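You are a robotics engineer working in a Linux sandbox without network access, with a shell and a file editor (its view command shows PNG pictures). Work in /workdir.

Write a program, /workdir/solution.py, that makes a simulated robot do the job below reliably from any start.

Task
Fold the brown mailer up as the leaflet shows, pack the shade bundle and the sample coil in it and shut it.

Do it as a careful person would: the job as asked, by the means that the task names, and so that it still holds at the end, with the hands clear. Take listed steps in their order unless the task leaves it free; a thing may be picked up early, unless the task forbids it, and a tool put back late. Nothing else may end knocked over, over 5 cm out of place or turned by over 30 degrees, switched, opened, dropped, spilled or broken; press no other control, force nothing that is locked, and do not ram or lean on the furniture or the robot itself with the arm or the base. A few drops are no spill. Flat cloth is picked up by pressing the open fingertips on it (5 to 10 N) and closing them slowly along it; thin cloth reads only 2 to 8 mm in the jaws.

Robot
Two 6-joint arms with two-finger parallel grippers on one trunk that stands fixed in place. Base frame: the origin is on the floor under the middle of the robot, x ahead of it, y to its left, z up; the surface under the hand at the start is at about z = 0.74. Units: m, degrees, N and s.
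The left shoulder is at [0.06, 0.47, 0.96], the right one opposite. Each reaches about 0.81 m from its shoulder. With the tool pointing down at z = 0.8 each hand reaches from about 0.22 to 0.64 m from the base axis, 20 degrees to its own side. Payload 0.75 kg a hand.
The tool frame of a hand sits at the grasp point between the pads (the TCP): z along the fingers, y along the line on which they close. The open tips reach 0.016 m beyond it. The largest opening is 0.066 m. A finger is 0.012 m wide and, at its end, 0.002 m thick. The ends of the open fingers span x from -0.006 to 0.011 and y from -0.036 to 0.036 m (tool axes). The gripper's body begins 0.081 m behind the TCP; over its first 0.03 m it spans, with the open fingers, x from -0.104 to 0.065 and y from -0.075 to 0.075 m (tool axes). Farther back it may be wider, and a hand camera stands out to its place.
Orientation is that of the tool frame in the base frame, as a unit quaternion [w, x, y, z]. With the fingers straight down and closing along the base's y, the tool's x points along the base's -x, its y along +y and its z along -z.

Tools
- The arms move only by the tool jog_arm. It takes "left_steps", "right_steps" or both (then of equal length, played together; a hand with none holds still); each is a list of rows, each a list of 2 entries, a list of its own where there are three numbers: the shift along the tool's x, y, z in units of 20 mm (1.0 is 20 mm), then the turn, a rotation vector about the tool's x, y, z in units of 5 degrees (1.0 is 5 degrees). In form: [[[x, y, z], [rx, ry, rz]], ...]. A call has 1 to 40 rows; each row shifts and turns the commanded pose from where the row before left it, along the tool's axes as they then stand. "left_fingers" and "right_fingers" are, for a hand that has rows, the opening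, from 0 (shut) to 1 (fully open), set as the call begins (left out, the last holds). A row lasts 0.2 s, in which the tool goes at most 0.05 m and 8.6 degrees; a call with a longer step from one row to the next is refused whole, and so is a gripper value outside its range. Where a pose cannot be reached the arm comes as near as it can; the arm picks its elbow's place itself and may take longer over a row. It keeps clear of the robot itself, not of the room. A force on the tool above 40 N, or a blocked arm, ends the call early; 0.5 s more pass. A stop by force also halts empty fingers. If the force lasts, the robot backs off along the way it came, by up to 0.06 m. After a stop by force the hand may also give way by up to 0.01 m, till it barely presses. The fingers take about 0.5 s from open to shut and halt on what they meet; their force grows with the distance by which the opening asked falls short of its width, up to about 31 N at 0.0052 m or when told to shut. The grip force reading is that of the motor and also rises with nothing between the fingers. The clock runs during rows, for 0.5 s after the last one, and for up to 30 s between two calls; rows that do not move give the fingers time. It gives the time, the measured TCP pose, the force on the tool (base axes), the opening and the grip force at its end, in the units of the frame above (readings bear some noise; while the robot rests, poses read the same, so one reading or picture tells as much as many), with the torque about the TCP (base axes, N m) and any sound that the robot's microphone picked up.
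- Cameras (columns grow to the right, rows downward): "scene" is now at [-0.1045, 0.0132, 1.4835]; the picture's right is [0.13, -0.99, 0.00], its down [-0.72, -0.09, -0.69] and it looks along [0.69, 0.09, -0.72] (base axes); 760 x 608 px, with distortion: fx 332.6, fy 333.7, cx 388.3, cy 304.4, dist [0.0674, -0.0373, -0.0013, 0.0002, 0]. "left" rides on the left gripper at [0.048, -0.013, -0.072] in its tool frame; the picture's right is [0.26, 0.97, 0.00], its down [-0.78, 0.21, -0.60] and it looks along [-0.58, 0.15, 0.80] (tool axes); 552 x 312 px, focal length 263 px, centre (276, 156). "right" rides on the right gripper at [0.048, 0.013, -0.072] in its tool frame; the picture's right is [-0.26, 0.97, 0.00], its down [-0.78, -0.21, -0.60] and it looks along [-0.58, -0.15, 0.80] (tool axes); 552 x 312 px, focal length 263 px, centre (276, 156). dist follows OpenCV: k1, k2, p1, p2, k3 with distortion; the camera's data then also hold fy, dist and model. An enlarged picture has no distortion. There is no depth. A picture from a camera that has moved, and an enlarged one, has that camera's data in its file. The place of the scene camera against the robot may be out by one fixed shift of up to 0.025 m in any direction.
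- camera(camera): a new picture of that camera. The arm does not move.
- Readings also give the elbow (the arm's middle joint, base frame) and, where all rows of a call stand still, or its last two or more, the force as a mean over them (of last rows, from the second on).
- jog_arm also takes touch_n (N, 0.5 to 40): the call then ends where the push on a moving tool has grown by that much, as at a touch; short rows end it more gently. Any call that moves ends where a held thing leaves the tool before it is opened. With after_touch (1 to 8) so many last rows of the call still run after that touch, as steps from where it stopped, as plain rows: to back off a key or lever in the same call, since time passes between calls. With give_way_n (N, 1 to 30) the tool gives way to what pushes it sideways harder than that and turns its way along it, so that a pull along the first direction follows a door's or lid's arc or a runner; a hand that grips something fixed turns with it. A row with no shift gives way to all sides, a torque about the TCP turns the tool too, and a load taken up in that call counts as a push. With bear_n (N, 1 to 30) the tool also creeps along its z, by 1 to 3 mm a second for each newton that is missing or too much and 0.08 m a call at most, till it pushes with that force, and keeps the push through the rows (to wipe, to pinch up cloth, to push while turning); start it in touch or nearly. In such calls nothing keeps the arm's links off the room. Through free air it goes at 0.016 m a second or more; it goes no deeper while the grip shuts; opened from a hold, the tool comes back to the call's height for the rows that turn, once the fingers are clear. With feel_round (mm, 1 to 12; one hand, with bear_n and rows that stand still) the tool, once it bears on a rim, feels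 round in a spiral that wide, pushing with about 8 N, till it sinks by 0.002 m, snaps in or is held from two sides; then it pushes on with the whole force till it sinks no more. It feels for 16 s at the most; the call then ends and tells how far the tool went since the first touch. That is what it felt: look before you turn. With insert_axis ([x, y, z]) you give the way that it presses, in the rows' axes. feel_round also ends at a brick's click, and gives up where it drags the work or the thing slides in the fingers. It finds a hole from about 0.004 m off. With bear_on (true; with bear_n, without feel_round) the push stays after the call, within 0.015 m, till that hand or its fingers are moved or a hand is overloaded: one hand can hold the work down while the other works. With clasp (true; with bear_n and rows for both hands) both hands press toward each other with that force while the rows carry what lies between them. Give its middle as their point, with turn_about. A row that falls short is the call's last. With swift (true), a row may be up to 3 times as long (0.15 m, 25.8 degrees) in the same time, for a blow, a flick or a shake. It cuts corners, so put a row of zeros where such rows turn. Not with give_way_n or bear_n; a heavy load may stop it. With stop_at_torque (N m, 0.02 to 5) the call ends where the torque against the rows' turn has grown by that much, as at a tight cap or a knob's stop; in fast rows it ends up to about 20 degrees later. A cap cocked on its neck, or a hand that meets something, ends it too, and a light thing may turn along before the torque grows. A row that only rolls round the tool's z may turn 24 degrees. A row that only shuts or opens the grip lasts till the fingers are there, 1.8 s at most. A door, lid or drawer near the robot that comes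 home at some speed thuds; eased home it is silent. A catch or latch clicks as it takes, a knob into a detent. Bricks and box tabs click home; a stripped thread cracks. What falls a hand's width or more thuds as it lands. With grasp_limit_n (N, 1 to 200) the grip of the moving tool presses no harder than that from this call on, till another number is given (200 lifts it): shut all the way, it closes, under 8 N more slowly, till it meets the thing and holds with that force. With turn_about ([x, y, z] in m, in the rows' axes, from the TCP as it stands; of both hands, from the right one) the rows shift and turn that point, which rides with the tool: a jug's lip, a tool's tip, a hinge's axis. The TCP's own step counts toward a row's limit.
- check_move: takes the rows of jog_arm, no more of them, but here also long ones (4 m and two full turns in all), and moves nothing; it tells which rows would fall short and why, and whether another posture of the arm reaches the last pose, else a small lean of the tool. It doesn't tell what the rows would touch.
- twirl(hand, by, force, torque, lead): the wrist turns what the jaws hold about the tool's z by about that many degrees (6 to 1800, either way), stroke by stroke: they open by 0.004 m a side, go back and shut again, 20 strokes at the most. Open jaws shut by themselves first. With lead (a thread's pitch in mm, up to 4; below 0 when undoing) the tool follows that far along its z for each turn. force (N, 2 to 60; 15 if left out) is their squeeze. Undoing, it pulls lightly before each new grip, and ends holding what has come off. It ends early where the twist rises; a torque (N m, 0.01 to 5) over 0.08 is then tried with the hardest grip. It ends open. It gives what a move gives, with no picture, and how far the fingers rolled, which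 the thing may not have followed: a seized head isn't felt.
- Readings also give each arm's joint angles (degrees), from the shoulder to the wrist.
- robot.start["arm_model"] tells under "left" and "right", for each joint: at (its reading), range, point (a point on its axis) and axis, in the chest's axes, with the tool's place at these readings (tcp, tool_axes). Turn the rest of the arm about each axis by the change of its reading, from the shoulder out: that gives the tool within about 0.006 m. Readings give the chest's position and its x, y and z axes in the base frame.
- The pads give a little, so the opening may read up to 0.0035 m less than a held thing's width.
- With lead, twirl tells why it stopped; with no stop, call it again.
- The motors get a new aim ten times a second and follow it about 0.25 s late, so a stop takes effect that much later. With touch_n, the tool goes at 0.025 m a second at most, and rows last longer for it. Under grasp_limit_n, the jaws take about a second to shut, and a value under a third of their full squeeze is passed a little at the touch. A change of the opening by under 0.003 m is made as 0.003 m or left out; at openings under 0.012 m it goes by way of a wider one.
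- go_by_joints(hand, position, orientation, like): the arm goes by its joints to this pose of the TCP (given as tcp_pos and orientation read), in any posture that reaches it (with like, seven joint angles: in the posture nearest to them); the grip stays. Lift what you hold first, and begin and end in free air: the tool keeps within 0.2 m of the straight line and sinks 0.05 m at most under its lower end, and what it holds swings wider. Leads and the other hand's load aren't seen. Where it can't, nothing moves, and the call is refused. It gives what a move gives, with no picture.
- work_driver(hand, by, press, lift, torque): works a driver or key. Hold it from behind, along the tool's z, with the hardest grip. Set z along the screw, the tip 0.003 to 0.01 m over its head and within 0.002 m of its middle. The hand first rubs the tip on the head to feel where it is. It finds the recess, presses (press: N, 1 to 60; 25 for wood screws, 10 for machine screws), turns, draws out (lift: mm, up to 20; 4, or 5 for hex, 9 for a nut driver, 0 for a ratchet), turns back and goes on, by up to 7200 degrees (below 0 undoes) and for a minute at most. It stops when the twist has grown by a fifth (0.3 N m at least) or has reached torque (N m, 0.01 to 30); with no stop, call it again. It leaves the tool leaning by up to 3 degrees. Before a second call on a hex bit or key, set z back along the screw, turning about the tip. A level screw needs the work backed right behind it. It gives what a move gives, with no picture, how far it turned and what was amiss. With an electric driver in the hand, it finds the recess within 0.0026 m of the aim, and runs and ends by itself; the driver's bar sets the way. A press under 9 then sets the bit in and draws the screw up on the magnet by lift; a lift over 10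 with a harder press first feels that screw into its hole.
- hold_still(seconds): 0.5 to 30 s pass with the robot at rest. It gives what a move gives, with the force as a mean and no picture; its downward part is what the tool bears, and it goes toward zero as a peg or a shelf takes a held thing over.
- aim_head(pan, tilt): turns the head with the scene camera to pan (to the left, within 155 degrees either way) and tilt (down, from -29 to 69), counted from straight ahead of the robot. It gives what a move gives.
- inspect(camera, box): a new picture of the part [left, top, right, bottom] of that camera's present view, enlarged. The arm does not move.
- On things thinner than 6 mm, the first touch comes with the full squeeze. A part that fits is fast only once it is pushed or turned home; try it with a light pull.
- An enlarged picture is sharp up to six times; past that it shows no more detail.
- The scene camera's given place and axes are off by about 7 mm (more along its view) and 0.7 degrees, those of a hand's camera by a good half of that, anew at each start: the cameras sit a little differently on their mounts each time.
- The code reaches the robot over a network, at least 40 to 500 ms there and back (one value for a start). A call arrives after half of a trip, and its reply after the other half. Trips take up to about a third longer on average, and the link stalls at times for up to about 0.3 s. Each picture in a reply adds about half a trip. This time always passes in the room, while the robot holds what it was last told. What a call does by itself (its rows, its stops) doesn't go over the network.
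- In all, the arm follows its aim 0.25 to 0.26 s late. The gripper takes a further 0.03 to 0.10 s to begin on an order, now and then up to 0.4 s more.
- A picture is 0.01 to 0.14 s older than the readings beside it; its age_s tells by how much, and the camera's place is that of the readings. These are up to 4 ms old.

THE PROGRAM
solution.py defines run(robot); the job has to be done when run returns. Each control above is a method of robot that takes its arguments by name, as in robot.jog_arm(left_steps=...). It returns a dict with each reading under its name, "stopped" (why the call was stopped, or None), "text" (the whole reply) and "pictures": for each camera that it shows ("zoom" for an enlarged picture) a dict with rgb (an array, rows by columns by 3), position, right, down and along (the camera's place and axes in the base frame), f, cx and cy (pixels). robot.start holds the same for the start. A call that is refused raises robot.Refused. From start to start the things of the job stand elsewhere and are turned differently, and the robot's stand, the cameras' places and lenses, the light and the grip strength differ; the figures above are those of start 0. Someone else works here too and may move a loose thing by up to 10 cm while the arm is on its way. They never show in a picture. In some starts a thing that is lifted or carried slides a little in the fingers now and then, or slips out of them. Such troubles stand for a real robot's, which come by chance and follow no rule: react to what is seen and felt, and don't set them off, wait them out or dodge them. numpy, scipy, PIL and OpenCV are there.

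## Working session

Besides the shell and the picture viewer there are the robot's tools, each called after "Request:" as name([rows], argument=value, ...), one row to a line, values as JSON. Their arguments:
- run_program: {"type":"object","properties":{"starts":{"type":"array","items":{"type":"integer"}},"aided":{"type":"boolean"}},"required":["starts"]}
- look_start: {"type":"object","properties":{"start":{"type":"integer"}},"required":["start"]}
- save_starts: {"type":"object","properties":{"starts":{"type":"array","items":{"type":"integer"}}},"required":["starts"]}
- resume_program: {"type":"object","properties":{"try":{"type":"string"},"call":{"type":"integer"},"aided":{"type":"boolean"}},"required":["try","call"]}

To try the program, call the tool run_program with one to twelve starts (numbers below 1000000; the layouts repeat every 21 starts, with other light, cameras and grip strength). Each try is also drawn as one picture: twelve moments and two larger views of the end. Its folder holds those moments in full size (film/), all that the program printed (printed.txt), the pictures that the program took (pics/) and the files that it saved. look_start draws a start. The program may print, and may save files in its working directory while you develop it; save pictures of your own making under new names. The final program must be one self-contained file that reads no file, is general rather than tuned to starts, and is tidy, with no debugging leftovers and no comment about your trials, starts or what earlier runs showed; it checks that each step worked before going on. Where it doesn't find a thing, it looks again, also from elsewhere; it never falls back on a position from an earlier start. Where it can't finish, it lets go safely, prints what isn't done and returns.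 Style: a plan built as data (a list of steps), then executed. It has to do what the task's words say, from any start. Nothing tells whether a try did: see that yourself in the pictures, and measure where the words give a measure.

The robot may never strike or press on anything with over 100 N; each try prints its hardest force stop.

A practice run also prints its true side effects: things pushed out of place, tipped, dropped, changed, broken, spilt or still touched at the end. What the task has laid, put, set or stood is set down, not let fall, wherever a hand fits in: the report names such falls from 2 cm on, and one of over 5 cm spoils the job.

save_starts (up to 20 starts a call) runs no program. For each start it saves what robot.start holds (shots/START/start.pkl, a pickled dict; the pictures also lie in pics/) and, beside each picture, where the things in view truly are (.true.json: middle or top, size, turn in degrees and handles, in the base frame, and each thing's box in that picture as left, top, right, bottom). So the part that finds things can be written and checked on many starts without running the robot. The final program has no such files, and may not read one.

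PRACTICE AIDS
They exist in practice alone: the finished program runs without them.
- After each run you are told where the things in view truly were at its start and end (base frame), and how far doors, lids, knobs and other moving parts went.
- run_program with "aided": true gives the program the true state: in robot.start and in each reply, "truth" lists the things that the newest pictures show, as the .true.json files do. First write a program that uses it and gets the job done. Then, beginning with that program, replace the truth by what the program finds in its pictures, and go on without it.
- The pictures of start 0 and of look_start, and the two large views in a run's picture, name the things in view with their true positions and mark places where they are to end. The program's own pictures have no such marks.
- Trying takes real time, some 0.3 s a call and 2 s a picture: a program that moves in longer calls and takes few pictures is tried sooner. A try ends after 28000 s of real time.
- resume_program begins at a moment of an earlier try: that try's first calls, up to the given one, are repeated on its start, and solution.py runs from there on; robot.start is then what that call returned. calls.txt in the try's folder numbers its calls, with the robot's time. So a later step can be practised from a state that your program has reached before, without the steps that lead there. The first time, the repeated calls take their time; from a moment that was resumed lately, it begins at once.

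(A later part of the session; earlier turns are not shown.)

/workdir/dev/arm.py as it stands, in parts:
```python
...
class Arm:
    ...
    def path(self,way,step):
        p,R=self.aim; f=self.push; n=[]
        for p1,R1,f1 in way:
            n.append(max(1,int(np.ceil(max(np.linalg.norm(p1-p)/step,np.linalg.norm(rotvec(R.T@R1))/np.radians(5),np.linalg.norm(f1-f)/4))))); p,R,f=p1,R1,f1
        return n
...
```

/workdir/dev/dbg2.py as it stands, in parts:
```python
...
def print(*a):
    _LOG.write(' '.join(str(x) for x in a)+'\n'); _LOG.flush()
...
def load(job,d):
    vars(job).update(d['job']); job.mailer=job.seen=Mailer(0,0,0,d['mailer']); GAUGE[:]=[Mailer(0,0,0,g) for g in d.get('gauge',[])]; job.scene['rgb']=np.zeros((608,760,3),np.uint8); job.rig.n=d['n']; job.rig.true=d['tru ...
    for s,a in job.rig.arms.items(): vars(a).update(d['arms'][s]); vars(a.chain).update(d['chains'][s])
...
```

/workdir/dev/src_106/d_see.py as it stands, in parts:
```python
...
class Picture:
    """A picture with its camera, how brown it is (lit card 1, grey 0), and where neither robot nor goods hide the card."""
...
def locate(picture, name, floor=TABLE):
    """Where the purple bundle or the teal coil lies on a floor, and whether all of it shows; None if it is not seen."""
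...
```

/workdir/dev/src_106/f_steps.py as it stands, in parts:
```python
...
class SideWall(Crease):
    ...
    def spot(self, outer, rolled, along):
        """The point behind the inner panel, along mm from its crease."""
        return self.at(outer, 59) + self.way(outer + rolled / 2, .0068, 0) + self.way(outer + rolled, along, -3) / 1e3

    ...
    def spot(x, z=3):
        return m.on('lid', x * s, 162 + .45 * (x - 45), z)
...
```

View /tmp/m107.png

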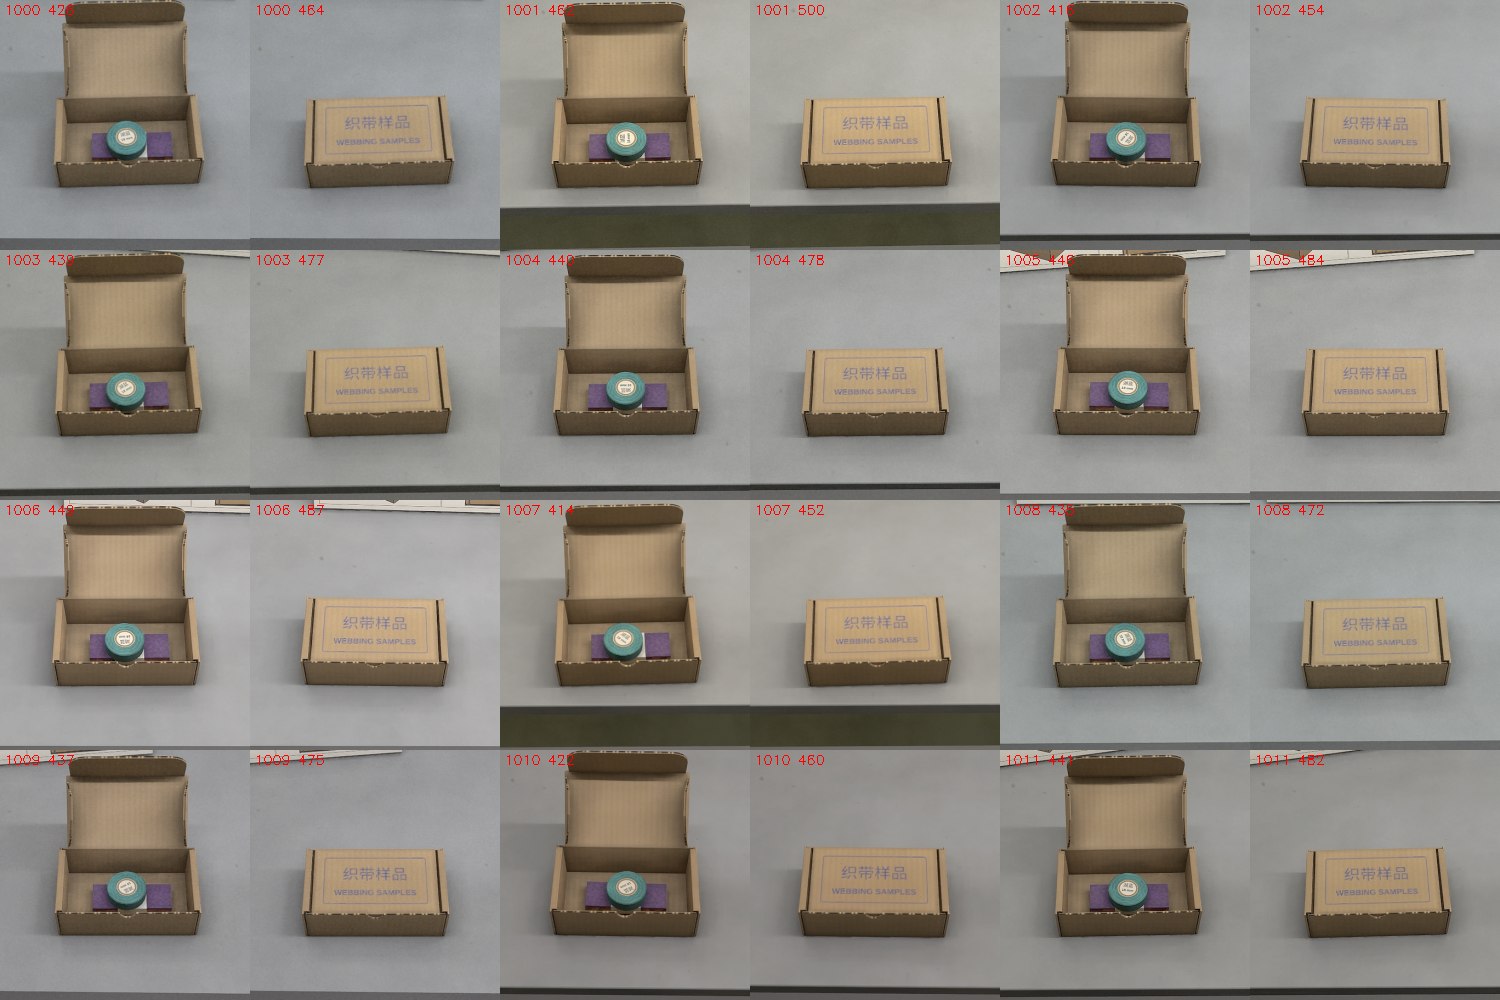

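Request:
run_program(starts=[1012,1013,1014,1015,1016,1017,1018,1019,1020], aided=false)

```text
start 1012: the program ran to its end; ended at 1080 s after 409 calls; force stops 0; side effects: none; picture: runs/108_start1012/film.png
truly, at the start (base frame, m): brown mailer middle [0.382, -0.009, 0.741], turned -58.0 degrees; shade bundle middle [0.287, -0.243, 0.748], turned 109.0 degrees; brown mailer inside top [0.385, -0.007, 0.743], turned -58.0 degrees; sample coil middle [0.445, 0.433, 0.749], turned -172.0 degrees; brown mailer left wall top middle [0.3, 0.124, 0.741], turned to -0.0 degrees (shut 90.0, open 0.0); brown mailer left inner wall middle [0.283, 0.151, 0.741], turned to -0.0 degrees (shut 90.0, open 0.0); brown mailer left outer wall middle [0.317, 0.096, 0.741], turned to -0.0 degrees (shut 90.0, open 0.0); brown mailer left back ear middle [0.391, 0.129, 0.741], turned to 0.0 degrees (shut 90.0, open 0.0); brown mailer left front ear middle [0.255, 0.045, 0.741], turned to -0.0 degrees (shut 90.0, open 0.0); brown mailer right front ear middle [0.373, -0.146, 0.741], turned to -0.0 degrees (shut 90.0, open 0.0); brown mailer front wall middle [0.313, -0.051, 0.741], turned to 0.0 degrees (shut 90.0, open 0.0); brown mailer left lid wing middle [0.464, 0.164, 0.741], turned to 0.0 degrees (shut 90.0, open 0.0); brown mailer right outer wall middle [0.447, -0.113, 0.741], turned to -0.0 degrees (shut 90.0, open 0.0); brown mailer back wall middle [0.451, 0.034, 0.741], turned to -0.0 degrees (shut 90.0, open 0.0); brown mailer right wall top middle [0.464, -0.141, 0.741], turned to -0.0 degrees (shut 90.0, open 0.0); brown mailer right inner wall middle [0.481, -0.169, 0.741], turned to -0.0 degrees (shut 90.0, open 0.0)
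truly, at the end (base frame, m): brown mailer middle [0.356, -0.001, 0.741], turned -90.0 degrees; brown mailer left wall top middle [0.356, 0.089, 0.801], turned to 88.4 degrees (shut 90.0, open 0.0); brown mailer right wall top middle [0.356, -0.092, 0.8], turned to 94.8 degrees (shut 90.0, open 0.0); brown mailer right outer wall middle [0.356, -0.095, 0.771], turned to 89.6 degrees (shut 90.0, open 0.0); brown mailer left outer wall middle [0.356, 0.092, 0.771], turned to 89.5 degrees (shut 90.0, open 0.0); brown mailer right front ear middle [0.326, -0.092, 0.77], turned to 89.4 degrees (shut 90.0, open 0.0); brown mailer left front ear middle [0.326, 0.089, 0.77], turned to 89.4 degrees (shut 90.0, open 0.0); brown mailer left inner wall middle [0.356, 0.085, 0.772], turned to 90.9 degrees (shut 90.0, open 0.0); brown mailer right inner wall middle [0.356, -0.088, 0.771], turned to 84.5 degrees (shut 90.0, open 0.0); brown mailer right lid wing middle [0.357, -0.08, 0.777], turned to 99.4 degrees (shut 90.0, open 0.0); brown mailer left lid wing middle [0.357, 0.077, 0.777], turned to 100.4 degrees (shut 90.0, open 0.0); brown mailer lid middle [0.356, -0.001, 0.798], turned to 91.5 degrees (shut 90.0, open 0.0); brown mailer front wall middle [0.304, -0.001, 0.771], turned to 89.3 degrees (shut 90.0, open 0.0); brown mailer tuck flap middle [0.307, -0.001, 0.77], turned to 88.1 degrees (shut 90.0, open 0.0); brown mailer back wall middle [0.407, -0.001, 0.771], turned to 91.2 degrees (shut 90.0, open 0.0)
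truly, parts that move: brown mailer left wall top turns from 90 (shut) to 0 (open) degrees: -0 at the start, -0.1 to 99 on the way, 88.4 at the end; brown mailer left inner wall turns from 90 (shut) to 0 (open) degrees: -0 at the start, -0 to 110.8 on the way, 90.9 at the end; brown mailer left outer wall turns from 90 (shut) to 0 (open) degrees: -0 at the start, -0 to 90.4 on the way, 89.5 at the end; brown mailer left back ear turns from 90 (shut) to 0 (open) degrees: 0 at the start, -71.2 to 160.4 on the way, 89.5 at the end; brown mailer left front ear turns from 90 (shut) to 0 (open) degrees: -0 at the start, -15.7 to 154.6 on the way, 89.4 at the end; brown mailer right front ear turns from 90 (shut) to 0 (open) degrees: -0 at the start, -15.7 to 167.7 on the way, 89.4 at the end; brown mailer front wall turns from 90 (shut) to 0 (open) degrees: 0 at the start, 0 to 142.1 on the way, 89.3 at the end; brown mailer left lid wing turns from 90 (shut) to 0 (open) degrees: 0 at the start, -1 to 172 on the way, 100.4 at the end
The mailer is folded, packed and shut.

start 1013: the program ran to its end; ended at 1156 s after 439 calls; force stops 0; side effects: none; picture: runs/108_start1013/film.png
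truly, at the start (base frame, m): brown mailer middle [0.462, 0.013, 0.741], turned 83.0 degrees; shade bundle middle [0.423, -0.355, 0.748], turned -77.0 degrees; brown mailer inside top [0.458, 0.014, 0.743], turned 83.0 degrees; sample coil middle [0.374, 0.308, 0.749], turned -168.0 degrees; brown mailer right lid wing middle [0.315, 0.134, 0.741], turned to 0.0 degrees (shut 90.0, open 0.0); brown mailer right back ear middle [0.396, 0.134, 0.741], turned to 0.0 degrees (shut 90.0, open 0.0); brown mailer left back ear middle [0.371, -0.089, 0.741], turned to 0.0 degrees (shut 90.0, open 0.0); brown mailer left lid wing middle [0.291, -0.071, 0.741], turned to 0.0 degrees (shut 90.0, open 0.0); brown mailer lid middle [0.303, 0.032, 0.741], turned to -0.0 degrees (shut 90.0, open 0.0); brown mailer back wall middle [0.382, 0.023, 0.741], turned to -0.0 degrees (shut 90.0, open 0.0); brown mailer tuck flap middle [0.228, 0.04, 0.741], turned to -0.0 degrees (shut 90.0, open 0.0); brown mailer left outer wall middle [0.448, -0.109, 0.741], turned to -0.0 degrees (shut 90.0, open 0.0); brown mailer left wall top middle [0.445, -0.142, 0.741], turned to -0.0 degrees (shut 90.0, open 0.0); brown mailer right outer wall middle [0.476, 0.135, 0.741], turned to -0.0 degrees (shut 90.0, open 0.0); brown mailer left inner wall middle [0.441, -0.173, 0.741], turned to -0.0 degrees (shut 90.0, open 0.0); brown mailer right wall top middle [0.48, 0.168, 0.741], turned to -0.0 degrees (shut 90.0, open 0.0)
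truly, at the end (base frame, m): brown mailer middle [0.356, -0.002, 0.741], turned -90.0 degrees; brown mailer left wall top middle [0.357, 0.088, 0.801], turned to 87.7 degrees (shut 90.0, open 0.0); brown mailer right wall top middle [0.355, -0.092, 0.801], turned to 88.4 degrees (shut 90.0, open 0.0); brown mailer left outer wall middle [0.357, 0.091, 0.771], turned to 89.5 degrees (shut 90.0, open 0.0); brown mailer right outer wall middle [0.355, -0.096, 0.771], turned to 89.5 degrees (shut 90.0, open 0.0); brown mailer left front ear middle [0.327, 0.088, 0.77], turned to 89.4 degrees (shut 90.0, open 0.0); brown mailer right front ear middle [0.326, -0.092, 0.77], turned to 89.4 degrees (shut 90.0, open 0.0); brown mailer left inner wall middle [0.357, 0.084, 0.772], turned to 91.6 degrees (shut 90.0, open 0.0); brown mailer right inner wall middle [0.355, -0.089, 0.772], turned to 90.9 degrees (shut 90.0, open 0.0); brown mailer left lid wing middle [0.358, 0.076, 0.777], turned to 99.2 degrees (shut 90.0, open 0.0); brown mailer right lid wing middle [0.356, -0.081, 0.777], turned to 99.3 degrees (shut 90.0, open 0.0); brown mailer lid middle [0.356, -0.002, 0.798], turned to 91.5 degrees (shut 90.0, open 0.0); brown mailer front wall middle [0.304, -0.002, 0.771], turned to 89.2 degrees (shut 90.0, open 0.0); brown mailer tuck flap middle [0.307, -0.002, 0.77], turned to 88.1 degrees (shut 90.0, open 0.0); brown mailer back wall middle [0.407, -0.003, 0.771], turned to 91.2 degrees (shut 90.0, open 0.0)
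truly, parts that move: brown mailer right lid wing turns from 90 (shut) to 0 (open) degrees: 0 at the start, -16.3 to 172 on the way, 99.3 at the end; brown mailer right back ear turns from 90 (shut) to 0 (open) degrees: 0 at the start, -75 to 157.5 on the way, 89.5 at the end; brown mailer left back ear turns from 90 (shut) to 0 (open) degrees: 0 at the start, -75 to 160.2 on the way, 89.5 at the end; brown mailer left lid wing turns from 90 (shut) to 0 (open) degrees: 0 at the start, -0.7 to 172 on the way, 99.2 at the end; brown mailer lid turns from 90 (shut) to 0 (open) degrees: -0 at the start, -75.3 to 91.5 on the way, 91.5 at the end; brown mailer back wall turns from 90 (shut) to 0 (open) degrees: -0 at the start, -0.6 to 160 on the way, 91.2 at the end; brown mailer tuck flap turns from 90 (shut) to 0 (open) degrees: -0 at the start, -0 to 116.1 on the way, 88.1 at the end; brown mailer left outer wall turns from 90 (shut) to 0 (open) degrees: -0 at the start, -0 to 90.4 on the way, 89.5 at the end
Could not move the coil out of the way: the coil is not between the fingers
The mailer is folded, packed and shut.

start 1014: the program ran to its end; ended at 1034 s after 417 calls; force stops 0; side effects: none; picture: runs/108_start1014/film.png
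truly, at the start (base frame, m): brown mailer middle [0.385, 0.01, 0.741], turned -161.0 degrees; shade bundle middle [0.477, -0.371, 0.748], turned -12.0 degrees; brown mailer inside top [0.386, 0.006, 0.743], turned -161.0 degrees; sample coil middle [0.44, 0.273, 0.749], turned -125.0 degrees; brown mailer front wall middle [0.359, 0.086, 0.741], turned to 0.0 degrees (shut 90.0, open 0.0); brown mailer left front ear middle [0.466, 0.121, 0.741], turned to -0.0 degrees (shut 90.0, open 0.0); brown mailer left outer wall middle [0.501, 0.049, 0.741], turned to -0.0 degrees (shut 90.0, open 0.0); brown mailer right front ear middle [0.253, 0.049, 0.741], turned to -0.0 degrees (shut 90.0, open 0.0); brown mailer left wall top middle [0.532, 0.059, 0.741], turned to -0.0 degrees (shut 90.0, open 0.0); brown mailer left inner wall middle [0.563, 0.069, 0.741], turned to -0.0 degrees (shut 90.0, open 0.0); brown mailer right outer wall middle [0.268, -0.03, 0.741], turned to -0.0 degrees (shut 90.0, open 0.0); brown mailer back wall middle [0.41, -0.067, 0.741], turned to -0.0 degrees (shut 90.0, open 0.0); brown mailer left back ear middle [0.517, -0.03, 0.741], turned to 0.0 degrees (shut 90.0, open 0.0); brown mailer right lid wing middle [0.338, -0.176, 0.741], turned to 0.0 degrees (shut 90.0, open 0.0); brown mailer tuck flap middle [0.46, -0.214, 0.741], turned to -0.0 degrees (shut 90.0, open 0.0); brown mailer lid middle [0.436, -0.143, 0.741], turned to -0.0 degrees (shut 90.0, open 0.0)
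truly, at the end (base frame, m): brown mailer middle [0.356, 0.008, 0.741], turned -88.0 degrees; brown mailer left wall top middle [0.353, 0.098, 0.801], turned to 89.6 degrees (shut 90.0, open 0.0); brown mailer right wall top middle [0.359, -0.082, 0.801], turned to 90.2 degrees (shut 90.0, open 0.0); brown mailer left outer wall middle [0.353, 0.101, 0.771], turned to 89.5 degrees (shut 90.0, open 0.0); brown mailer left front ear middle [0.324, 0.097, 0.77], turned to 89.4 degrees (shut 90.0, open 0.0); brown mailer left inner wall middle [0.353, 0.094, 0.772], turned to 89.7 degrees (shut 90.0, open 0.0); brown mailer left lid wing middle [0.355, 0.086, 0.777], turned to 99.2 degrees (shut 90.0, open 0.0); brown mailer right outer wall middle [0.359, -0.086, 0.771], turned to 89.5 degrees (shut 90.0, open 0.0); brown mailer right front ear middle [0.33, -0.083, 0.77], turned to 89.4 degrees (shut 90.0, open 0.0); brown mailer right inner wall middle [0.359, -0.079, 0.772], turned to 89.1 degrees (shut 90.0, open 0.0); brown mailer right lid wing middle [0.36, -0.071, 0.777], turned to 99.2 degrees (shut 90.0, open 0.0); brown mailer lid middle [0.356, 0.008, 0.798], turned to 91.4 degrees (shut 90.0, open 0.0); brown mailer front wall middle [0.304, 0.006, 0.771], turned to 89.2 degrees (shut 90.0, open 0.0); brown mailer tuck flap middle [0.307, 0.006, 0.77], turned to 88.1 degrees (shut 90.0, open 0.0); brown mailer back wall middle [0.407, 0.009, 0.771], turned to 91.2 degrees (shut 90.0, open 0.0)
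truly, parts that move: brown mailer front wall turns from 90 (shut) to 0 (open) degrees: 0 at the start, 0 to 146.2 on the way, 89.2 at the end; brown mailer left front ear turns from 90 (shut) to 0 (open) degrees: -0 at the start, -27.4 to 153.5 on the way, 89.4 at the end; brown mailer left outer wall turns from 90 (shut) to 0 (open) degrees: -0 at the start, -0 to 90.4 on the way, 89.5 at the end; brown mailer right front ear turns from 90 (shut) to 0 (open) degrees: -0 at the start, -27.4 to 154.1 on the way, 89.4 at the end; brown mailer left wall top turns from 90 (shut) to 0 (open) degrees: -0 at the start, -0 to 99.3 on the way, 89.6 at the end; brown mailer left inner wall turns from 90 (shut) to 0 (open) degrees: -0 at the start, -0 to 110.4 on the way, 89.7 at the end; brown mailer right outer wall turns from 90 (shut) to 0 (open) degrees: -0 at the start, -0 to 90.4 on the way, 89.5 at the end; brown mailer back wall turns from 90 (shut) to 0 (open) degrees: -0 at the start, -0.5 to 156.8 on the way, 91.2 at the end
The mailer is folded, packed and shut.

start 1015: the program ran to its end; ended at 1104 s after 419 calls; force stops 0; side effects: none; picture: runs/108_start1015/film.png
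truly, at the start (base frame, m): brown mailer middle [0.361, 0.077, 0.741], turned -104.0 degrees; shade bundle middle [0.481, -0.249, 0.748], turned 151.0 degrees; brown mailer inside top [0.365, 0.076, 0.743], turned -104.0 degrees; sample coil middle [0.553, 0.372, 0.749], turned 158.0 degrees; brown mailer left outer wall middle [0.39, 0.197, 0.741], turned to -0.0 degrees (shut 90.0, open 0.0); brown mailer left wall top middle [0.397, 0.229, 0.741], turned to -0.0 degrees (shut 90.0, open 0.0); brown mailer left front ear middle [0.31, 0.205, 0.741], turned to -0.0 degrees (shut 90.0, open 0.0); brown mailer left inner wall middle [0.405, 0.26, 0.741], turned to -0.0 degrees (shut 90.0, open 0.0); brown mailer left back ear middle [0.464, 0.168, 0.741], turned to 0.0 degrees (shut 90.0, open 0.0); brown mailer right wall top middle [0.324, -0.074, 0.741], turned to -0.0 degrees (shut 90.0, open 0.0); brown mailer right outer wall middle [0.332, -0.043, 0.741], turned to -0.0 degrees (shut 90.0, open 0.0); brown mailer right inner wall middle [0.317, -0.106, 0.741], turned to -0.0 degrees (shut 90.0, open 0.0); brown mailer front wall middle [0.282, 0.096, 0.741], turned to 0.0 degrees (shut 90.0, open 0.0); brown mailer right back ear middle [0.412, -0.051, 0.741], turned to 0.0 degrees (shut 90.0, open 0.0); brown mailer right front ear middle [0.257, -0.014, 0.741], turned to -0.0 degrees (shut 90.0, open 0.0); brown mailer back wall middle [0.44, 0.058, 0.741], turned to -0.0 degrees (shut 90.0, open 0.0)
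truly, at the end (base frame, m): brown mailer middle [0.355, 0.001, 0.741], turned -91.0 degrees; brown mailer left wall top middle [0.357, 0.091, 0.801], turned to 88.4 degrees (shut 90.0, open 0.0); brown mailer right wall top middle [0.354, -0.09, 0.8], turned to 94.2 degrees (shut 90.0, open 0.0); brown mailer left outer wall middle [0.357, 0.094, 0.771], turned to 89.5 degrees (shut 90.0, open 0.0); brown mailer left front ear middle [0.327, 0.091, 0.77], turned to 89.4 degrees (shut 90.0, open 0.0); brown mailer right outer wall middle [0.354, -0.093, 0.771], turned to 89.6 degrees (shut 90.0, open 0.0); brown mailer left inner wall middle [0.356, 0.087, 0.772], turned to 90.9 degrees (shut 90.0, open 0.0); brown mailer right front ear middle [0.325, -0.089, 0.77], turned to 89.4 degrees (shut 90.0, open 0.0); brown mailer left lid wing middle [0.358, 0.079, 0.777], turned to 99.1 degrees (shut 90.0, open 0.0); brown mailer right inner wall middle [0.354, -0.086, 0.771], turned to 85.1 degrees (shut 90.0, open 0.0); brown mailer right lid wing middle [0.355, -0.078, 0.777], turned to 99.4 degrees (shut 90.0, open 0.0); brown mailer lid middle [0.356, 0.001, 0.798], turned to 91.5 degrees (shut 90.0, open 0.0); brown mailer front wall middle [0.303, 0.001, 0.771], turned to 89.2 degrees (shut 90.0, open 0.0); brown mailer tuck flap middle [0.306, 0.001, 0.77], turned to 88.1 degrees (shut 90.0, open 0.0); brown mailer back wall middle [0.406, 0.0, 0.771], turned to 91.2 degrees (shut 90.0, open 0.0)
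truly, parts that move: brown mailer left outer wall turns from 90 (shut) to 0 (open) degrees: -0 at the start, -0 to 90.4 on the way, 89.5 at the end; brown mailer left wall top turns from 90 (shut) to 0 (open) degrees: -0 at the start, -0 to 99.4 on the way, 88.4 at the end; brown mailer left front ear turns from 90 (shut) to 0 (open) degrees: -0 at the start, -31.4 to 154.8 on the way, 89.4 at the end; brown mailer left inner wall turns from 90 (shut) to 0 (open) degrees: -0 at the start, -0 to 110.8 on the way, 90.9 at the end; brown mailer left back ear turns from 90 (shut) to 0 (open) degrees: 0 at the start, -71.6 to 161.4 on the way, 89.5 at the end; brown mailer right wall top turns from 90 (shut) to 0 (open) degrees: -0 at the start, -0 to 99 on the way, 94.2 at the end; brown mailer right outer wall turns from 90 (shut) to 0 (open) degrees: -0 at the start, -0 to 90.5 on the way, 89.6 at the end; brown mailer right inner wall turns from 90 (shut) to 0 (open) degrees: -0 at the start, -0 to 110.6 on the way, 85.1 at the end
The mailer is folded, packed and shut.

start 1016: the program ran to its end; ended at 1073 s after 423 calls; force stops 0; side effects: none; picture: runs/108_start1016/film.png
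truly, at the start (base frame, m): brown mailer middle [0.364, -0.09, 0.741], turned -120.0 degrees; shade bundle middle [0.342, -0.406, 0.748], turned 142.0 degrees; brown mailer inside top [0.368, -0.092, 0.743], turned -120.0 degrees; sample coil middle [0.317, 0.314, 0.749], turned -49.0 degrees; brown mailer left front ear middle [0.351, 0.047, 0.741], turned to -0.0 degrees (shut 90.0, open 0.0); brown mailer left outer wall middle [0.426, 0.017, 0.741], turned to -0.0 degrees (shut 90.0, open 0.0); brown mailer left wall top middle [0.442, 0.045, 0.741], turned to -0.0 degrees (shut 90.0, open 0.0); brown mailer left inner wall middle [0.458, 0.073, 0.741], turned to -0.0 degrees (shut 90.0, open 0.0); brown mailer front wall middle [0.294, -0.05, 0.741], turned to 0.0 degrees (shut 90.0, open 0.0); brown mailer left back ear middle [0.489, -0.032, 0.741], turned to 0.0 degrees (shut 90.0, open 0.0); brown mailer back wall middle [0.435, -0.13, 0.741], turned to -0.0 degrees (shut 90.0, open 0.0); brown mailer right back ear middle [0.377, -0.227, 0.741], turned to 0.0 degrees (shut 90.0, open 0.0); brown mailer right outer wall middle [0.303, -0.197, 0.741], turned to -0.0 degrees (shut 90.0, open 0.0); brown mailer right wall top middle [0.287, -0.225, 0.741], turned to -0.0 degrees (shut 90.0, open 0.0); brown mailer right front ear middle [0.239, -0.148, 0.741], turned to -0.0 degrees (shut 90.0, open 0.0); brown mailer right inner wall middle [0.271, -0.253, 0.741], turned to -0.0 degrees (shut 90.0, open 0.0)
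truly, at the end (base frame, m): brown mailer middle [0.354, 0.0, 0.741], turned -92.0 degrees; brown mailer left wall top middle [0.358, 0.09, 0.801], turned to 88.5 degrees (shut 90.0, open 0.0); brown mailer right wall top middle [0.35, -0.09, 0.801], turned to 88.4 degrees (shut 90.0, open 0.0); brown mailer left outer wall middle [0.358, 0.094, 0.771], turned to 89.5 degrees (shut 90.0, open 0.0); brown mailer left front ear middle [0.329, 0.091, 0.77], turned to 89.4 degrees (shut 90.0, open 0.0); brown mailer right outer wall middle [0.35, -0.093, 0.771], turned to 89.5 degrees (shut 90.0, open 0.0); brown mailer left inner wall middle [0.358, 0.086, 0.772], turned to 90.8 degrees (shut 90.0, open 0.0); brown mailer right front ear middle [0.321, -0.089, 0.77], turned to 89.4 degrees (shut 90.0, open 0.0); brown mailer left lid wing middle [0.359, 0.078, 0.777], turned to 100.1 degrees (shut 90.0, open 0.0); brown mailer right inner wall middle [0.35, -0.086, 0.772], turned to 90.9 degrees (shut 90.0, open 0.0); brown mailer right lid wing middle [0.352, -0.078, 0.777], turned to 100.1 degrees (shut 90.0, open 0.0); brown mailer lid middle [0.354, 0.0, 0.798], turned to 91.4 degrees (shut 90.0, open 0.0); brown mailer front wall middle [0.302, 0.002, 0.771], turned to 89.2 degrees (shut 90.0, open 0.0); brown mailer tuck flap middle [0.305, 0.002, 0.77], turned to 88.1 degrees (shut 90.0, open 0.0); brown mailer back wall middle [0.405, -0.002, 0.771], turned to 91.2 degrees (shut 90.0, open 0.0)
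truly, parts that move: brown mailer left front ear turns from 90 (shut) to 0 (open) degrees: -0 at the start, -27.9 to 154.6 on the way, 89.4 at the end; brown mailer left outer wall turns from 90 (shut) to 0 (open) degrees: -0 at the start, -0 to 90.4 on the way, 89.5 at the end; brown mailer left wall top turns from 90 (shut) to 0 (open) degrees: -0 at the start, -0.1 to 98.6 on the way, 88.5 at the end; brown mailer left inner wall turns from 90 (shut) to 0 (open) degrees: -0 at the start, -0 to 110.2 on the way, 90.8 at the end; brown mailer front wall turns from 90 (shut) to 0 (open) degrees: 0 at the start, 0 to 146.6 on the way, 89.2 at the end; brown mailer left back ear turns from 90 (shut) to 0 (open) degrees: 0 at the start, -70 to 161.1 on the way, 89.5 at the end; brown mailer back wall turns from 90 (shut) to 0 (open) degrees: -0 at the start, -0.6 to 158.4 on the way, 91.2 at the end; brown mailer right back ear turns from 90 (shut) to 0 (open) degrees: 0 at the start, -70 to 155.7 on the way, 89.5 at the end
The mailer is folded, packed and shut.

start 1017: the program ran to its end; ended at 1178 s after 423 calls; force stops 0; side effects: none; picture: runs/108_start1017/film.png
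truly, at the start (base frame, m): brown mailer middle [0.375, -0.029, 0.741], turned -38.0 degrees; shade bundle middle [0.354, -0.317, 0.748], turned -120.0 degrees; brown mailer inside top [0.378, -0.026, 0.743], turned -38.0 degrees; sample coil middle [0.368, 0.335, 0.749], turned -146.0 degrees; brown mailer front wall middle [0.326, -0.092, 0.741], turned to 0.0 degrees (shut 90.0, open 0.0); brown mailer left wall top middle [0.252, 0.067, 0.741], turned to -0.0 degrees (shut 90.0, open 0.0); brown mailer left outer wall middle [0.278, 0.047, 0.741], turned to -0.0 degrees (shut 90.0, open 0.0); brown mailer left inner wall middle [0.227, 0.087, 0.741], turned to -0.0 degrees (shut 90.0, open 0.0); brown mailer left back ear middle [0.335, 0.103, 0.741], turned to 0.0 degrees (shut 90.0, open 0.0); brown mailer right front ear middle [0.415, -0.161, 0.741], turned to -0.0 degrees (shut 90.0, open 0.0); brown mailer left front ear middle [0.238, -0.023, 0.741], turned to -0.0 degrees (shut 90.0, open 0.0); brown mailer right outer wall middle [0.472, -0.104, 0.741], turned to -0.0 degrees (shut 90.0, open 0.0); brown mailer left lid wing middle [0.392, 0.162, 0.741], turned to 0.0 degrees (shut 90.0, open 0.0); brown mailer back wall middle [0.425, 0.035, 0.741], turned to -0.0 degrees (shut 90.0, open 0.0); brown mailer right wall top middle [0.498, -0.124, 0.741], turned to -0.0 degrees (shut 90.0, open 0.0); brown mailer right inner wall middle [0.523, -0.144, 0.741], turned to -0.0 degrees (shut 90.0, open 0.0)
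truly, at the end (base frame, m): brown mailer middle [0.355, 0.003, 0.741], turned -90.0 degrees; brown mailer left wall top middle [0.354, 0.093, 0.801], turned to 88.3 degrees (shut 90.0, open 0.0); brown mailer right wall top middle [0.356, -0.087, 0.8], turned to 94.8 degrees (shut 90.0, open 0.0); brown mailer left outer wall middle [0.354, 0.096, 0.771], turned to 89.5 degrees (shut 90.0, open 0.0); brown mailer right outer wall middle [0.356, -0.091, 0.771], turned to 89.6 degrees (shut 90.0, open 0.0); brown mailer left front ear middle [0.325, 0.093, 0.77], turned to 89.4 degrees (shut 90.0, open 0.0); brown mailer right front ear middle [0.326, -0.087, 0.77], turned to 89.4 degrees (shut 90.0, open 0.0); brown mailer left inner wall middle [0.354, 0.089, 0.772], turned to 91.0 degrees (shut 90.0, open 0.0); brown mailer right inner wall middle [0.356, -0.083, 0.771], turned to 84.5 degrees (shut 90.0, open 0.0); brown mailer left lid wing middle [0.356, 0.081, 0.777], turned to 100.6 degrees (shut 90.0, open 0.0); brown mailer right lid wing middle [0.357, -0.075, 0.777], turned to 99.7 degrees (shut 90.0, open 0.0); brown mailer lid middle [0.355, 0.003, 0.798], turned to 91.5 degrees (shut 90.0, open 0.0); brown mailer front wall middle [0.303, 0.003, 0.771], turned to 89.2 degrees (shut 90.0, open 0.0); brown mailer tuck flap middle [0.306, 0.003, 0.77], turned to 88.1 degrees (shut 90.0, open 0.0); brown mailer back wall middle [0.406, 0.003, 0.771], turned to 91.2 degrees (shut 90.0, open 0.0)
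truly, parts that move: brown mailer front wall turns from 90 (shut) to 0 (open) degrees: 0 at the start, 0 to 144.1 on the way, 89.2 at the end; brown mailer left wall top turns from 90 (shut) to 0 (open) degrees: -0 at the start, -0 to 99.3 on the way, 88.3 at the end; brown mailer left outer wall turns from 90 (shut) to 0 (open) degrees: -0 at the start, -0 to 90.5 on the way, 89.5 at the end; brown mailer left inner wall turns from 90 (shut) to 0 (open) degrees: -0 at the start, -0 to 111.4 on the way, 91 at the end; brown mailer left back ear turns from 90 (shut) to 0 (open) degrees: 0 at the start, -75 to 161.5 on the way, 89.5 at the end; brown mailer right front ear turns from 90 (shut) to 0 (open) degrees: -0 at the start, -21.6 to 156.1 on the way, 89.4 at the end; brown mailer left front ear turns from 90 (shut) to 0 (open) degrees: -0 at the start, -21.6 to 157.8 on the way, 89.4 at the end; brown mailer right outer wall turns from 90 (shut) to 0 (open) degrees: -0 at the start, -0 to 90.5 on the way, 89.6 at the end
The mailer is folded, packed and shut.

start 1018: the program ran to its end; ended at 1081 s after 429 calls; force stops 0; side effects: none; picture: runs/108_start1018/film.png
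truly, at the start (base frame, m): brown mailer middle [0.341, -0.02, 0.741], turned -39.0 degrees; shade bundle middle [0.369, -0.254, 0.748], turned -65.0 degrees; brown mailer inside top [0.344, -0.017, 0.743], turned -39.0 degrees; sample coil middle [0.433, 0.377, 0.749], turned 45.0 degrees; brown mailer left back ear middle [0.305, 0.113, 0.741], turned to 0.0 degrees (shut 90.0, open 0.0); brown mailer left lid wing middle [0.363, 0.17, 0.741], turned to 0.0 degrees (shut 90.0, open 0.0); brown mailer front wall middle [0.29, -0.083, 0.741], turned to 0.0 degrees (shut 90.0, open 0.0); brown mailer right front ear middle [0.378, -0.153, 0.741], turned to -0.0 degrees (shut 90.0, open 0.0); brown mailer right outer wall middle [0.437, -0.098, 0.741], turned to -0.0 degrees (shut 90.0, open 0.0); brown mailer back wall middle [0.393, 0.043, 0.741], turned to -0.0 degrees (shut 90.0, open 0.0); brown mailer lid middle [0.443, 0.104, 0.741], turned to -0.0 degrees (shut 90.0, open 0.0); brown mailer left outer wall middle [0.246, 0.058, 0.741], turned to -0.0 degrees (shut 90.0, open 0.0); brown mailer right wall top middle [0.462, -0.119, 0.741], turned to -0.0 degrees (shut 90.0, open 0.0); brown mailer left wall top middle [0.221, 0.079, 0.741], turned to -0.0 degrees (shut 90.0, open 0.0); brown mailer left inner wall middle [0.196, 0.099, 0.741], turned to -0.0 degrees (shut 90.0, open 0.0); brown mailer right inner wall middle [0.487, -0.139, 0.741], turned to -0.0 degrees (shut 90.0, open 0.0)
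truly, at the end (base frame, m): brown mailer middle [0.365, 0.0, 0.741], turned -90.0 degrees; brown mailer left wall top middle [0.365, 0.09, 0.801], turned to 87.3 degrees (shut 90.0, open 0.0); brown mailer right wall top middle [0.364, -0.09, 0.801], turned to 89.7 degrees (shut 90.0, open 0.0); brown mailer left outer wall middle [0.366, 0.094, 0.771], turned to 89.5 degrees (shut 90.0, open 0.0); brown mailer right outer wall middle [0.364, -0.093, 0.771], turned to 89.5 degrees (shut 90.0, open 0.0); brown mailer left front ear middle [0.336, 0.091, 0.77], turned to 89.4 degrees (shut 90.0, open 0.0); brown mailer right front ear middle [0.335, -0.09, 0.77], turned to 89.4 degrees (shut 90.0, open 0.0); brown mailer left inner wall middle [0.365, 0.087, 0.772], turned to 92.0 degrees (shut 90.0, open 0.0); brown mailer right inner wall middle [0.364, -0.086, 0.772], turned to 89.6 degrees (shut 90.0, open 0.0); brown mailer left lid wing middle [0.367, 0.079, 0.777], turned to 99.1 degrees (shut 90.0, open 0.0); brown mailer right lid wing middle [0.365, -0.078, 0.777], turned to 99.1 degrees (shut 90.0, open 0.0); brown mailer lid middle [0.365, 0.0, 0.798], turned to 91.5 degrees (shut 90.0, open 0.0); brown mailer front wall middle [0.313, 0.001, 0.771], turned to 89.2 degrees (shut 90.0, open 0.0); brown mailer tuck flap middle [0.316, 0.001, 0.77], turned to 88.1 degrees (shut 90.0, open 0.0); brown mailer back wall middle [0.416, 0.0, 0.771], turned to 91.2 degrees (shut 90.0, open 0.0)
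truly, parts that move: brown mailer left back ear turns from 90 (shut) to 0 (open) degrees: 0 at the start, -73.2 to 161.1 on the way, 89.5 at the end; brown mailer left lid wing turns from 90 (shut) to 0 (open) degrees: 0 at the start, -1.5 to 172 on the way, 99.1 at the end; brown mailer front wall turns from 90 (shut) to 0 (open) degrees: 0 at the start, 0 to 144.7 on the way, 89.2 at the end; brown mailer right front ear turns from 90 (shut) to 0 (open) degrees: -0 at the start, -23.3 to 154 on the way, 89.4 at the end; brown mailer right outer wall turns from 90 (shut) to 0 (open) degrees: -0 at the start, -0 to 90.4 on the way, 89.5 at the end; brown mailer back wall turns from 90 (shut) to 0 (open) degrees: -0 at the start, -0.6 to 159.4 on the way, 91.2 at the end; brown mailer lid turns from 90 (shut) to 0 (open) degrees: -0 at the start, -74.9 to 91.5 on the way, 91.5 at the end; brown mailer left outer wall turns from 90 (shut) to 0 (open) degrees: -0 at the start, -0 to 90.4 on the way, 89.5 at the end
Could not move the coil out of the way: the coil is not between the fingers
The mailer is folded, packed and shut.

start 1019: the program ran to its end; ended at 1104 s after 430 calls; force stops 0; side effects: none; picture: runs/108_start1019/film.png
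truly, at the start (base frame, m): brown mailer middle [0.485, 0.015, 0.741], turned 73.0 degrees; shade bundle middle [0.377, -0.266, 0.748], turned 27.0 degrees; brown mailer inside top [0.481, 0.016, 0.743], turned 73.0 degrees; sample coil middle [0.35, 0.295, 0.749], turned -9.0 degrees; brown mailer tuck flap middle [0.259, 0.082, 0.741], turned to -0.0 degrees (shut 90.0, open 0.0); brown mailer lid middle [0.331, 0.061, 0.741], turned to -0.0 degrees (shut 90.0, open 0.0); brown mailer right lid wing middle [0.361, 0.16, 0.741], turned to 0.0 degrees (shut 90.0, open 0.0); brown mailer left lid wing middle [0.302, -0.039, 0.741], turned to 0.0 degrees (shut 90.0, open 0.0); brown mailer left back ear middle [0.377, -0.07, 0.741], turned to 0.0 degrees (shut 90.0, open 0.0); brown mailer back wall middle [0.407, 0.038, 0.741], turned to -0.0 degrees (shut 90.0, open 0.0); brown mailer right back ear middle [0.441, 0.145, 0.741], turned to 0.0 degrees (shut 90.0, open 0.0); brown mailer left inner wall middle [0.432, -0.165, 0.741], turned to -0.0 degrees (shut 90.0, open 0.0); brown mailer left wall top middle [0.441, -0.134, 0.741], turned to -0.0 degrees (shut 90.0, open 0.0); brown mailer left outer wall middle [0.45, -0.103, 0.741], turned to -0.0 degrees (shut 90.0, open 0.0); brown mailer right outer wall middle [0.52, 0.133, 0.741], turned to -0.0 degrees (shut 90.0, open 0.0); brown mailer right wall top middle [0.53, 0.164, 0.741], turned to -0.0 degrees (shut 90.0, open 0.0)
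truly, at the end (base frame, m): brown mailer middle [0.354, 0.0, 0.741], turned -89.0 degrees; brown mailer left wall top middle [0.351, 0.09, 0.801], turned to 88.0 degrees (shut 90.0, open 0.0); brown mailer right wall top middle [0.356, -0.09, 0.8], turned to 94.7 degrees (shut 90.0, open 0.0); brown mailer left outer wall middle [0.351, 0.093, 0.771], turned to 89.5 degrees (shut 90.0, open 0.0); brown mailer right outer wall middle [0.356, -0.094, 0.771], turned to 89.6 degrees (shut 90.0, open 0.0); brown mailer right front ear middle [0.327, -0.091, 0.77], turned to 89.4 degrees (shut 90.0, open 0.0); brown mailer left front ear middle [0.322, 0.089, 0.77], turned to 89.4 degrees (shut 90.0, open 0.0); brown mailer left inner wall middle [0.351, 0.086, 0.772], turned to 91.3 degrees (shut 90.0, open 0.0); brown mailer right inner wall middle [0.356, -0.086, 0.771], turned to 84.6 degrees (shut 90.0, open 0.0); brown mailer left lid wing middle [0.353, 0.078, 0.777], turned to 99.3 degrees (shut 90.0, open 0.0); brown mailer right lid wing middle [0.357, -0.079, 0.777], turned to 99.2 degrees (shut 90.0, open 0.0); brown mailer lid middle [0.354, 0.0, 0.798], turned to 91.4 degrees (shut 90.0, open 0.0); brown mailer front wall middle [0.302, -0.001, 0.771], turned to 89.2 degrees (shut 90.0, open 0.0); brown mailer tuck flap middle [0.305, -0.001, 0.77], turned to 88.1 degrees (shut 90.0, open 0.0); brown mailer back wall middle [0.404, 0.001, 0.771], turned to 91.2 degrees (shut 90.0, open 0.0)
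truly, parts that move: brown mailer tuck flap turns from 90 (shut) to 0 (open) degrees: -0 at the start, -0 to 115 on the way, 88.1 at the end; brown mailer lid turns from 90 (shut) to 0 (open) degrees: -0 at the start, -76.8 to 91.4 on the way, 91.4 at the end; brown mailer right lid wing turns from 90 (shut) to 0 (open) degrees: 0 at the start, -19.2 to 172 on the way, 99.2 at the end; brown mailer left lid wing turns from 90 (shut) to 0 (open) degrees: 0 at the start, -0.2 to 172 on the way, 99.3 at the end; brown mailer left back ear turns from 90 (shut) to 0 (open) degrees: 0 at the start, -71.9 to 157.7 on the way, 89.5 at the end; brown mailer back wall turns from 90 (shut) to 0 (open) degrees: -0 at the start, -0.6 to 159 on the way, 91.2 at the end; brown mailer right back ear turns from 90 (shut) to 0 (open) degrees: 0 at the start, -71.9 to 157.4 on the way, 89.5 at the end; brown mailer left inner wall turns from 90 (shut) to 0 (open) degrees: -0 at the start, -0 to 110.1 on the way, 91.3 at the end
The mailer is folded, packed and shut.

start 1020: the program ran to its end; ended at 1172 s after 406 calls; force stops 0; side effects: none; picture: runs/108_start1020/film.png
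truly, at the start (base frame, m): brown mailer middle [0.401, 0.007, 0.741], turned -43.0 degrees; shade bundle middle [0.534, -0.311, 0.748], turned -62.0 degrees; brown mailer inside top [0.404, 0.01, 0.743], turned -43.0 degrees; sample coil middle [0.325, 0.315, 0.749], turned 19.0 degrees; brown mailer front wall middle [0.347, -0.052, 0.741], turned to 0.0 degrees (shut 90.0, open 0.0); brown mailer right front ear middle [0.43, -0.127, 0.741], turned to -0.0 degrees (shut 90.0, open 0.0); brown mailer left wall top middle [0.286, 0.113, 0.741], turned to -0.0 degrees (shut 90.0, open 0.0); brown mailer left back ear middle [0.372, 0.142, 0.741], turned to 0.0 degrees (shut 90.0, open 0.0); brown mailer left outer wall middle [0.311, 0.091, 0.741], turned to -0.0 degrees (shut 90.0, open 0.0); brown mailer left inner wall middle [0.263, 0.134, 0.741], turned to -0.0 degrees (shut 90.0, open 0.0); brown mailer left lid wing middle [0.434, 0.196, 0.741], turned to 0.0 degrees (shut 90.0, open 0.0); brown mailer left front ear middle [0.265, 0.025, 0.741], turned to -0.0 degrees (shut 90.0, open 0.0); brown mailer right outer wall middle [0.492, -0.076, 0.741], turned to -0.0 degrees (shut 90.0, open 0.0); brown mailer back wall middle [0.456, 0.067, 0.741], turned to -0.0 degrees (shut 90.0, open 0.0); brown mailer right wall top middle [0.516, -0.098, 0.741], turned to -0.0 degrees (shut 90.0, open 0.0); brown mailer lid middle [0.51, 0.125, 0.741], turned to -0.0 degrees (shut 90.0, open 0.0)
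truly, at the end (base frame, m): brown mailer middle [0.364, 0.003, 0.741], turned -91.0 degrees; brown mailer left wall top middle [0.366, 0.093, 0.801], turned to 87.7 degrees (shut 90.0, open 0.0); brown mailer right wall top middle [0.362, -0.088, 0.801], turned to 88.5 degrees (shut 90.0, open 0.0); brown mailer left outer wall middle [0.366, 0.096, 0.771], turned to 89.5 degrees (shut 90.0, open 0.0); brown mailer left front ear middle [0.337, 0.093, 0.77], turned to 89.4 degrees (shut 90.0, open 0.0); brown mailer right outer wall middle [0.362, -0.091, 0.771], turned to 89.5 degrees (shut 90.0, open 0.0); brown mailer left inner wall middle [0.366, 0.089, 0.772], turned to 91.6 degrees (shut 90.0, open 0.0); brown mailer right front ear middle [0.333, -0.087, 0.77], turned to 89.4 degrees (shut 90.0, open 0.0); brown mailer right inner wall middle [0.362, -0.084, 0.772], turned to 90.8 degrees (shut 90.0, open 0.0); brown mailer left lid wing middle [0.367, 0.081, 0.777], turned to 100.4 degrees (shut 90.0, open 0.0); brown mailer right lid wing middle [0.364, -0.076, 0.777], turned to 100.6 degrees (shut 90.0, open 0.0); brown mailer lid middle [0.365, 0.003, 0.798], turned to 91.5 degrees (shut 90.0, open 0.0); brown mailer front wall middle [0.312, 0.004, 0.771], turned to 89.2 degrees (shut 90.0, open 0.0); brown mailer tuck flap middle [0.315, 0.004, 0.77], turned to 88.1 degrees (shut 90.0, open 0.0); brown mailer back wall middle [0.415, 0.002, 0.771], turned to 91.2 degrees (shut 90.0, open 0.0)
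truly, parts that move: brown mailer front wall turns from 90 (shut) to 0 (open) degrees: 0 at the start, 0 to 143.6 on the way, 89.2 at the end; brown mailer right front ear turns from 90 (shut) to 0 (open) degrees: -0 at the start, -20.4 to 155.1 on the way, 89.4 at the end; brown mailer left wall top turns from 90 (shut) to 0 (open) degrees: -0 at the start, -0 to 99.3 on the way, 87.7 at the end; brown mailer left back ear turns from 90 (shut) to 0 (open) degrees: 0 at the start, -74.9 to 160.5 on the way, 89.5 at the end; brown mailer left outer wall turns from 90 (shut) to 0 (open) degrees: -0 at the start, -0 to 90.4 on the way, 89.5 at the end; brown mailer left inner wall turns from 90 (shut) to 0 (open) degrees: -0 at the start, -0 to 111 on the way, 91.6 at the end; brown mailer left lid wing turns from 90 (shut) to 0 (open) degrees: 0 at the start, -0.9 to 172 on the way, 100.4 at the end; brown mailer left front ear turns from 90 (shut) to 0 (open) degrees: -0 at the start, -20.4 to 155.5 on the way, 89.4 at the end
The mailer is folded, packed and shut.
```

```bash
cd /workdir && cat > dev/goods.py <<'E'
"""goods.py DIR... : where the goods show in the hand cameras' pictures of a try"""
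import sys,glob,json,cv2,numpy as np
sys.path.insert(0,'/workdir'); import solution as S
for d in sys.argv[1:]:
    print('##',d)
    for f in sorted(glob.glob(d+'/pics/*.png')):
        n=int(f.split('/')[-1][:3])
        if n<62 or not ('left' in f or 'right' in f): continue
        j=json.load(open(f[:-3]+'json')); cam={k:(np.array(v) if isinstance(v,list) else v) for k,v in j.items()}
        cam['rgb']=cv2.imread(f)[...,::-1]
        p=S.Picture(cam)
        for g in S.GOODS:
            s=S.locate(p,g)
            if s: print(f.split('/')[-1],g,np.round(s.spot[:2]*1e3),s.whole)
E
python3 dev/goods.py runs/107_start1001 runs/107_start1006
```

```text
## runs/107_start1001
068_right.png bundle [ 424. -377.] True
089_left.png coil [477. 296.] True
355_right.png bundle [ 540. -381.] True
371_left.png coil [510. 301.] True
384_left.png coil [458. 330.] True
## runs/107_start1006
068_right.png bundle [ 401. -408.] True
084_right.png bundle [ 336. -375.] True
104_left.png coil [402. 342.] True
356_right.png bundle [ 562. -402.] True
372_left.png coil [512. 346.] True
```

```bash
cd /workdir && python3 dev/goods.py runs/108_start1013 runs/108_start1018; grep -il 'thud' runs/10[78]_start*/calls.txt runs/10[78]_start*/printed.txt; cmp solution.py runs/108_start1020/solution.py && cmp solution.py runs/107_start1000/solution.py && echo same; python3 - <<'E'
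import glob,cv2,numpy as np
rows=[]
for s in range(1012,1021):
    z=sorted(glob.glob(f'runs/108_start{s}/pics/*_zoom.png'))
    ims=[]
    for f in (z[-3],z[-1]):
        im=cv2.imread(f); h,w=im.shape[:2]
        im=im[int(h*.15):int(h*.9),int(w*.2):int(w*.8)]
        im=cv2.resize(im,(250,250),interpolation=cv2.INTER_AREA)
        im=(255*(im/255.)**.7).astype(np.uint8)
        cv2.putText(im,f'{s}',(4,14),0,.45,(0,0,255),1); ims.append(im)
    rows.append(np.hstack(ims))
cv2.imwrite('/tmp/m108.png',np.vstack([np.hstack(rows[i:i+3]) for i in range(0,9,3)]))
E
```

```text
## runs/108_start1013
068_right.png bundle [ 420. -357.] True
089_left.png coil [375. 305.] True
104_left.png coil [318. 336.] True
364_right.png bundle [ 523. -361.] True
380_left.png coil [516. 338.] True
## runs/108_start1018
066_right.png bundle [ 369. -248.] True
087_left.png coil [440. 372.] True
351_right.png bundle [ 535. -295.] True
367_left.png coil [369. 430.] True
same
```

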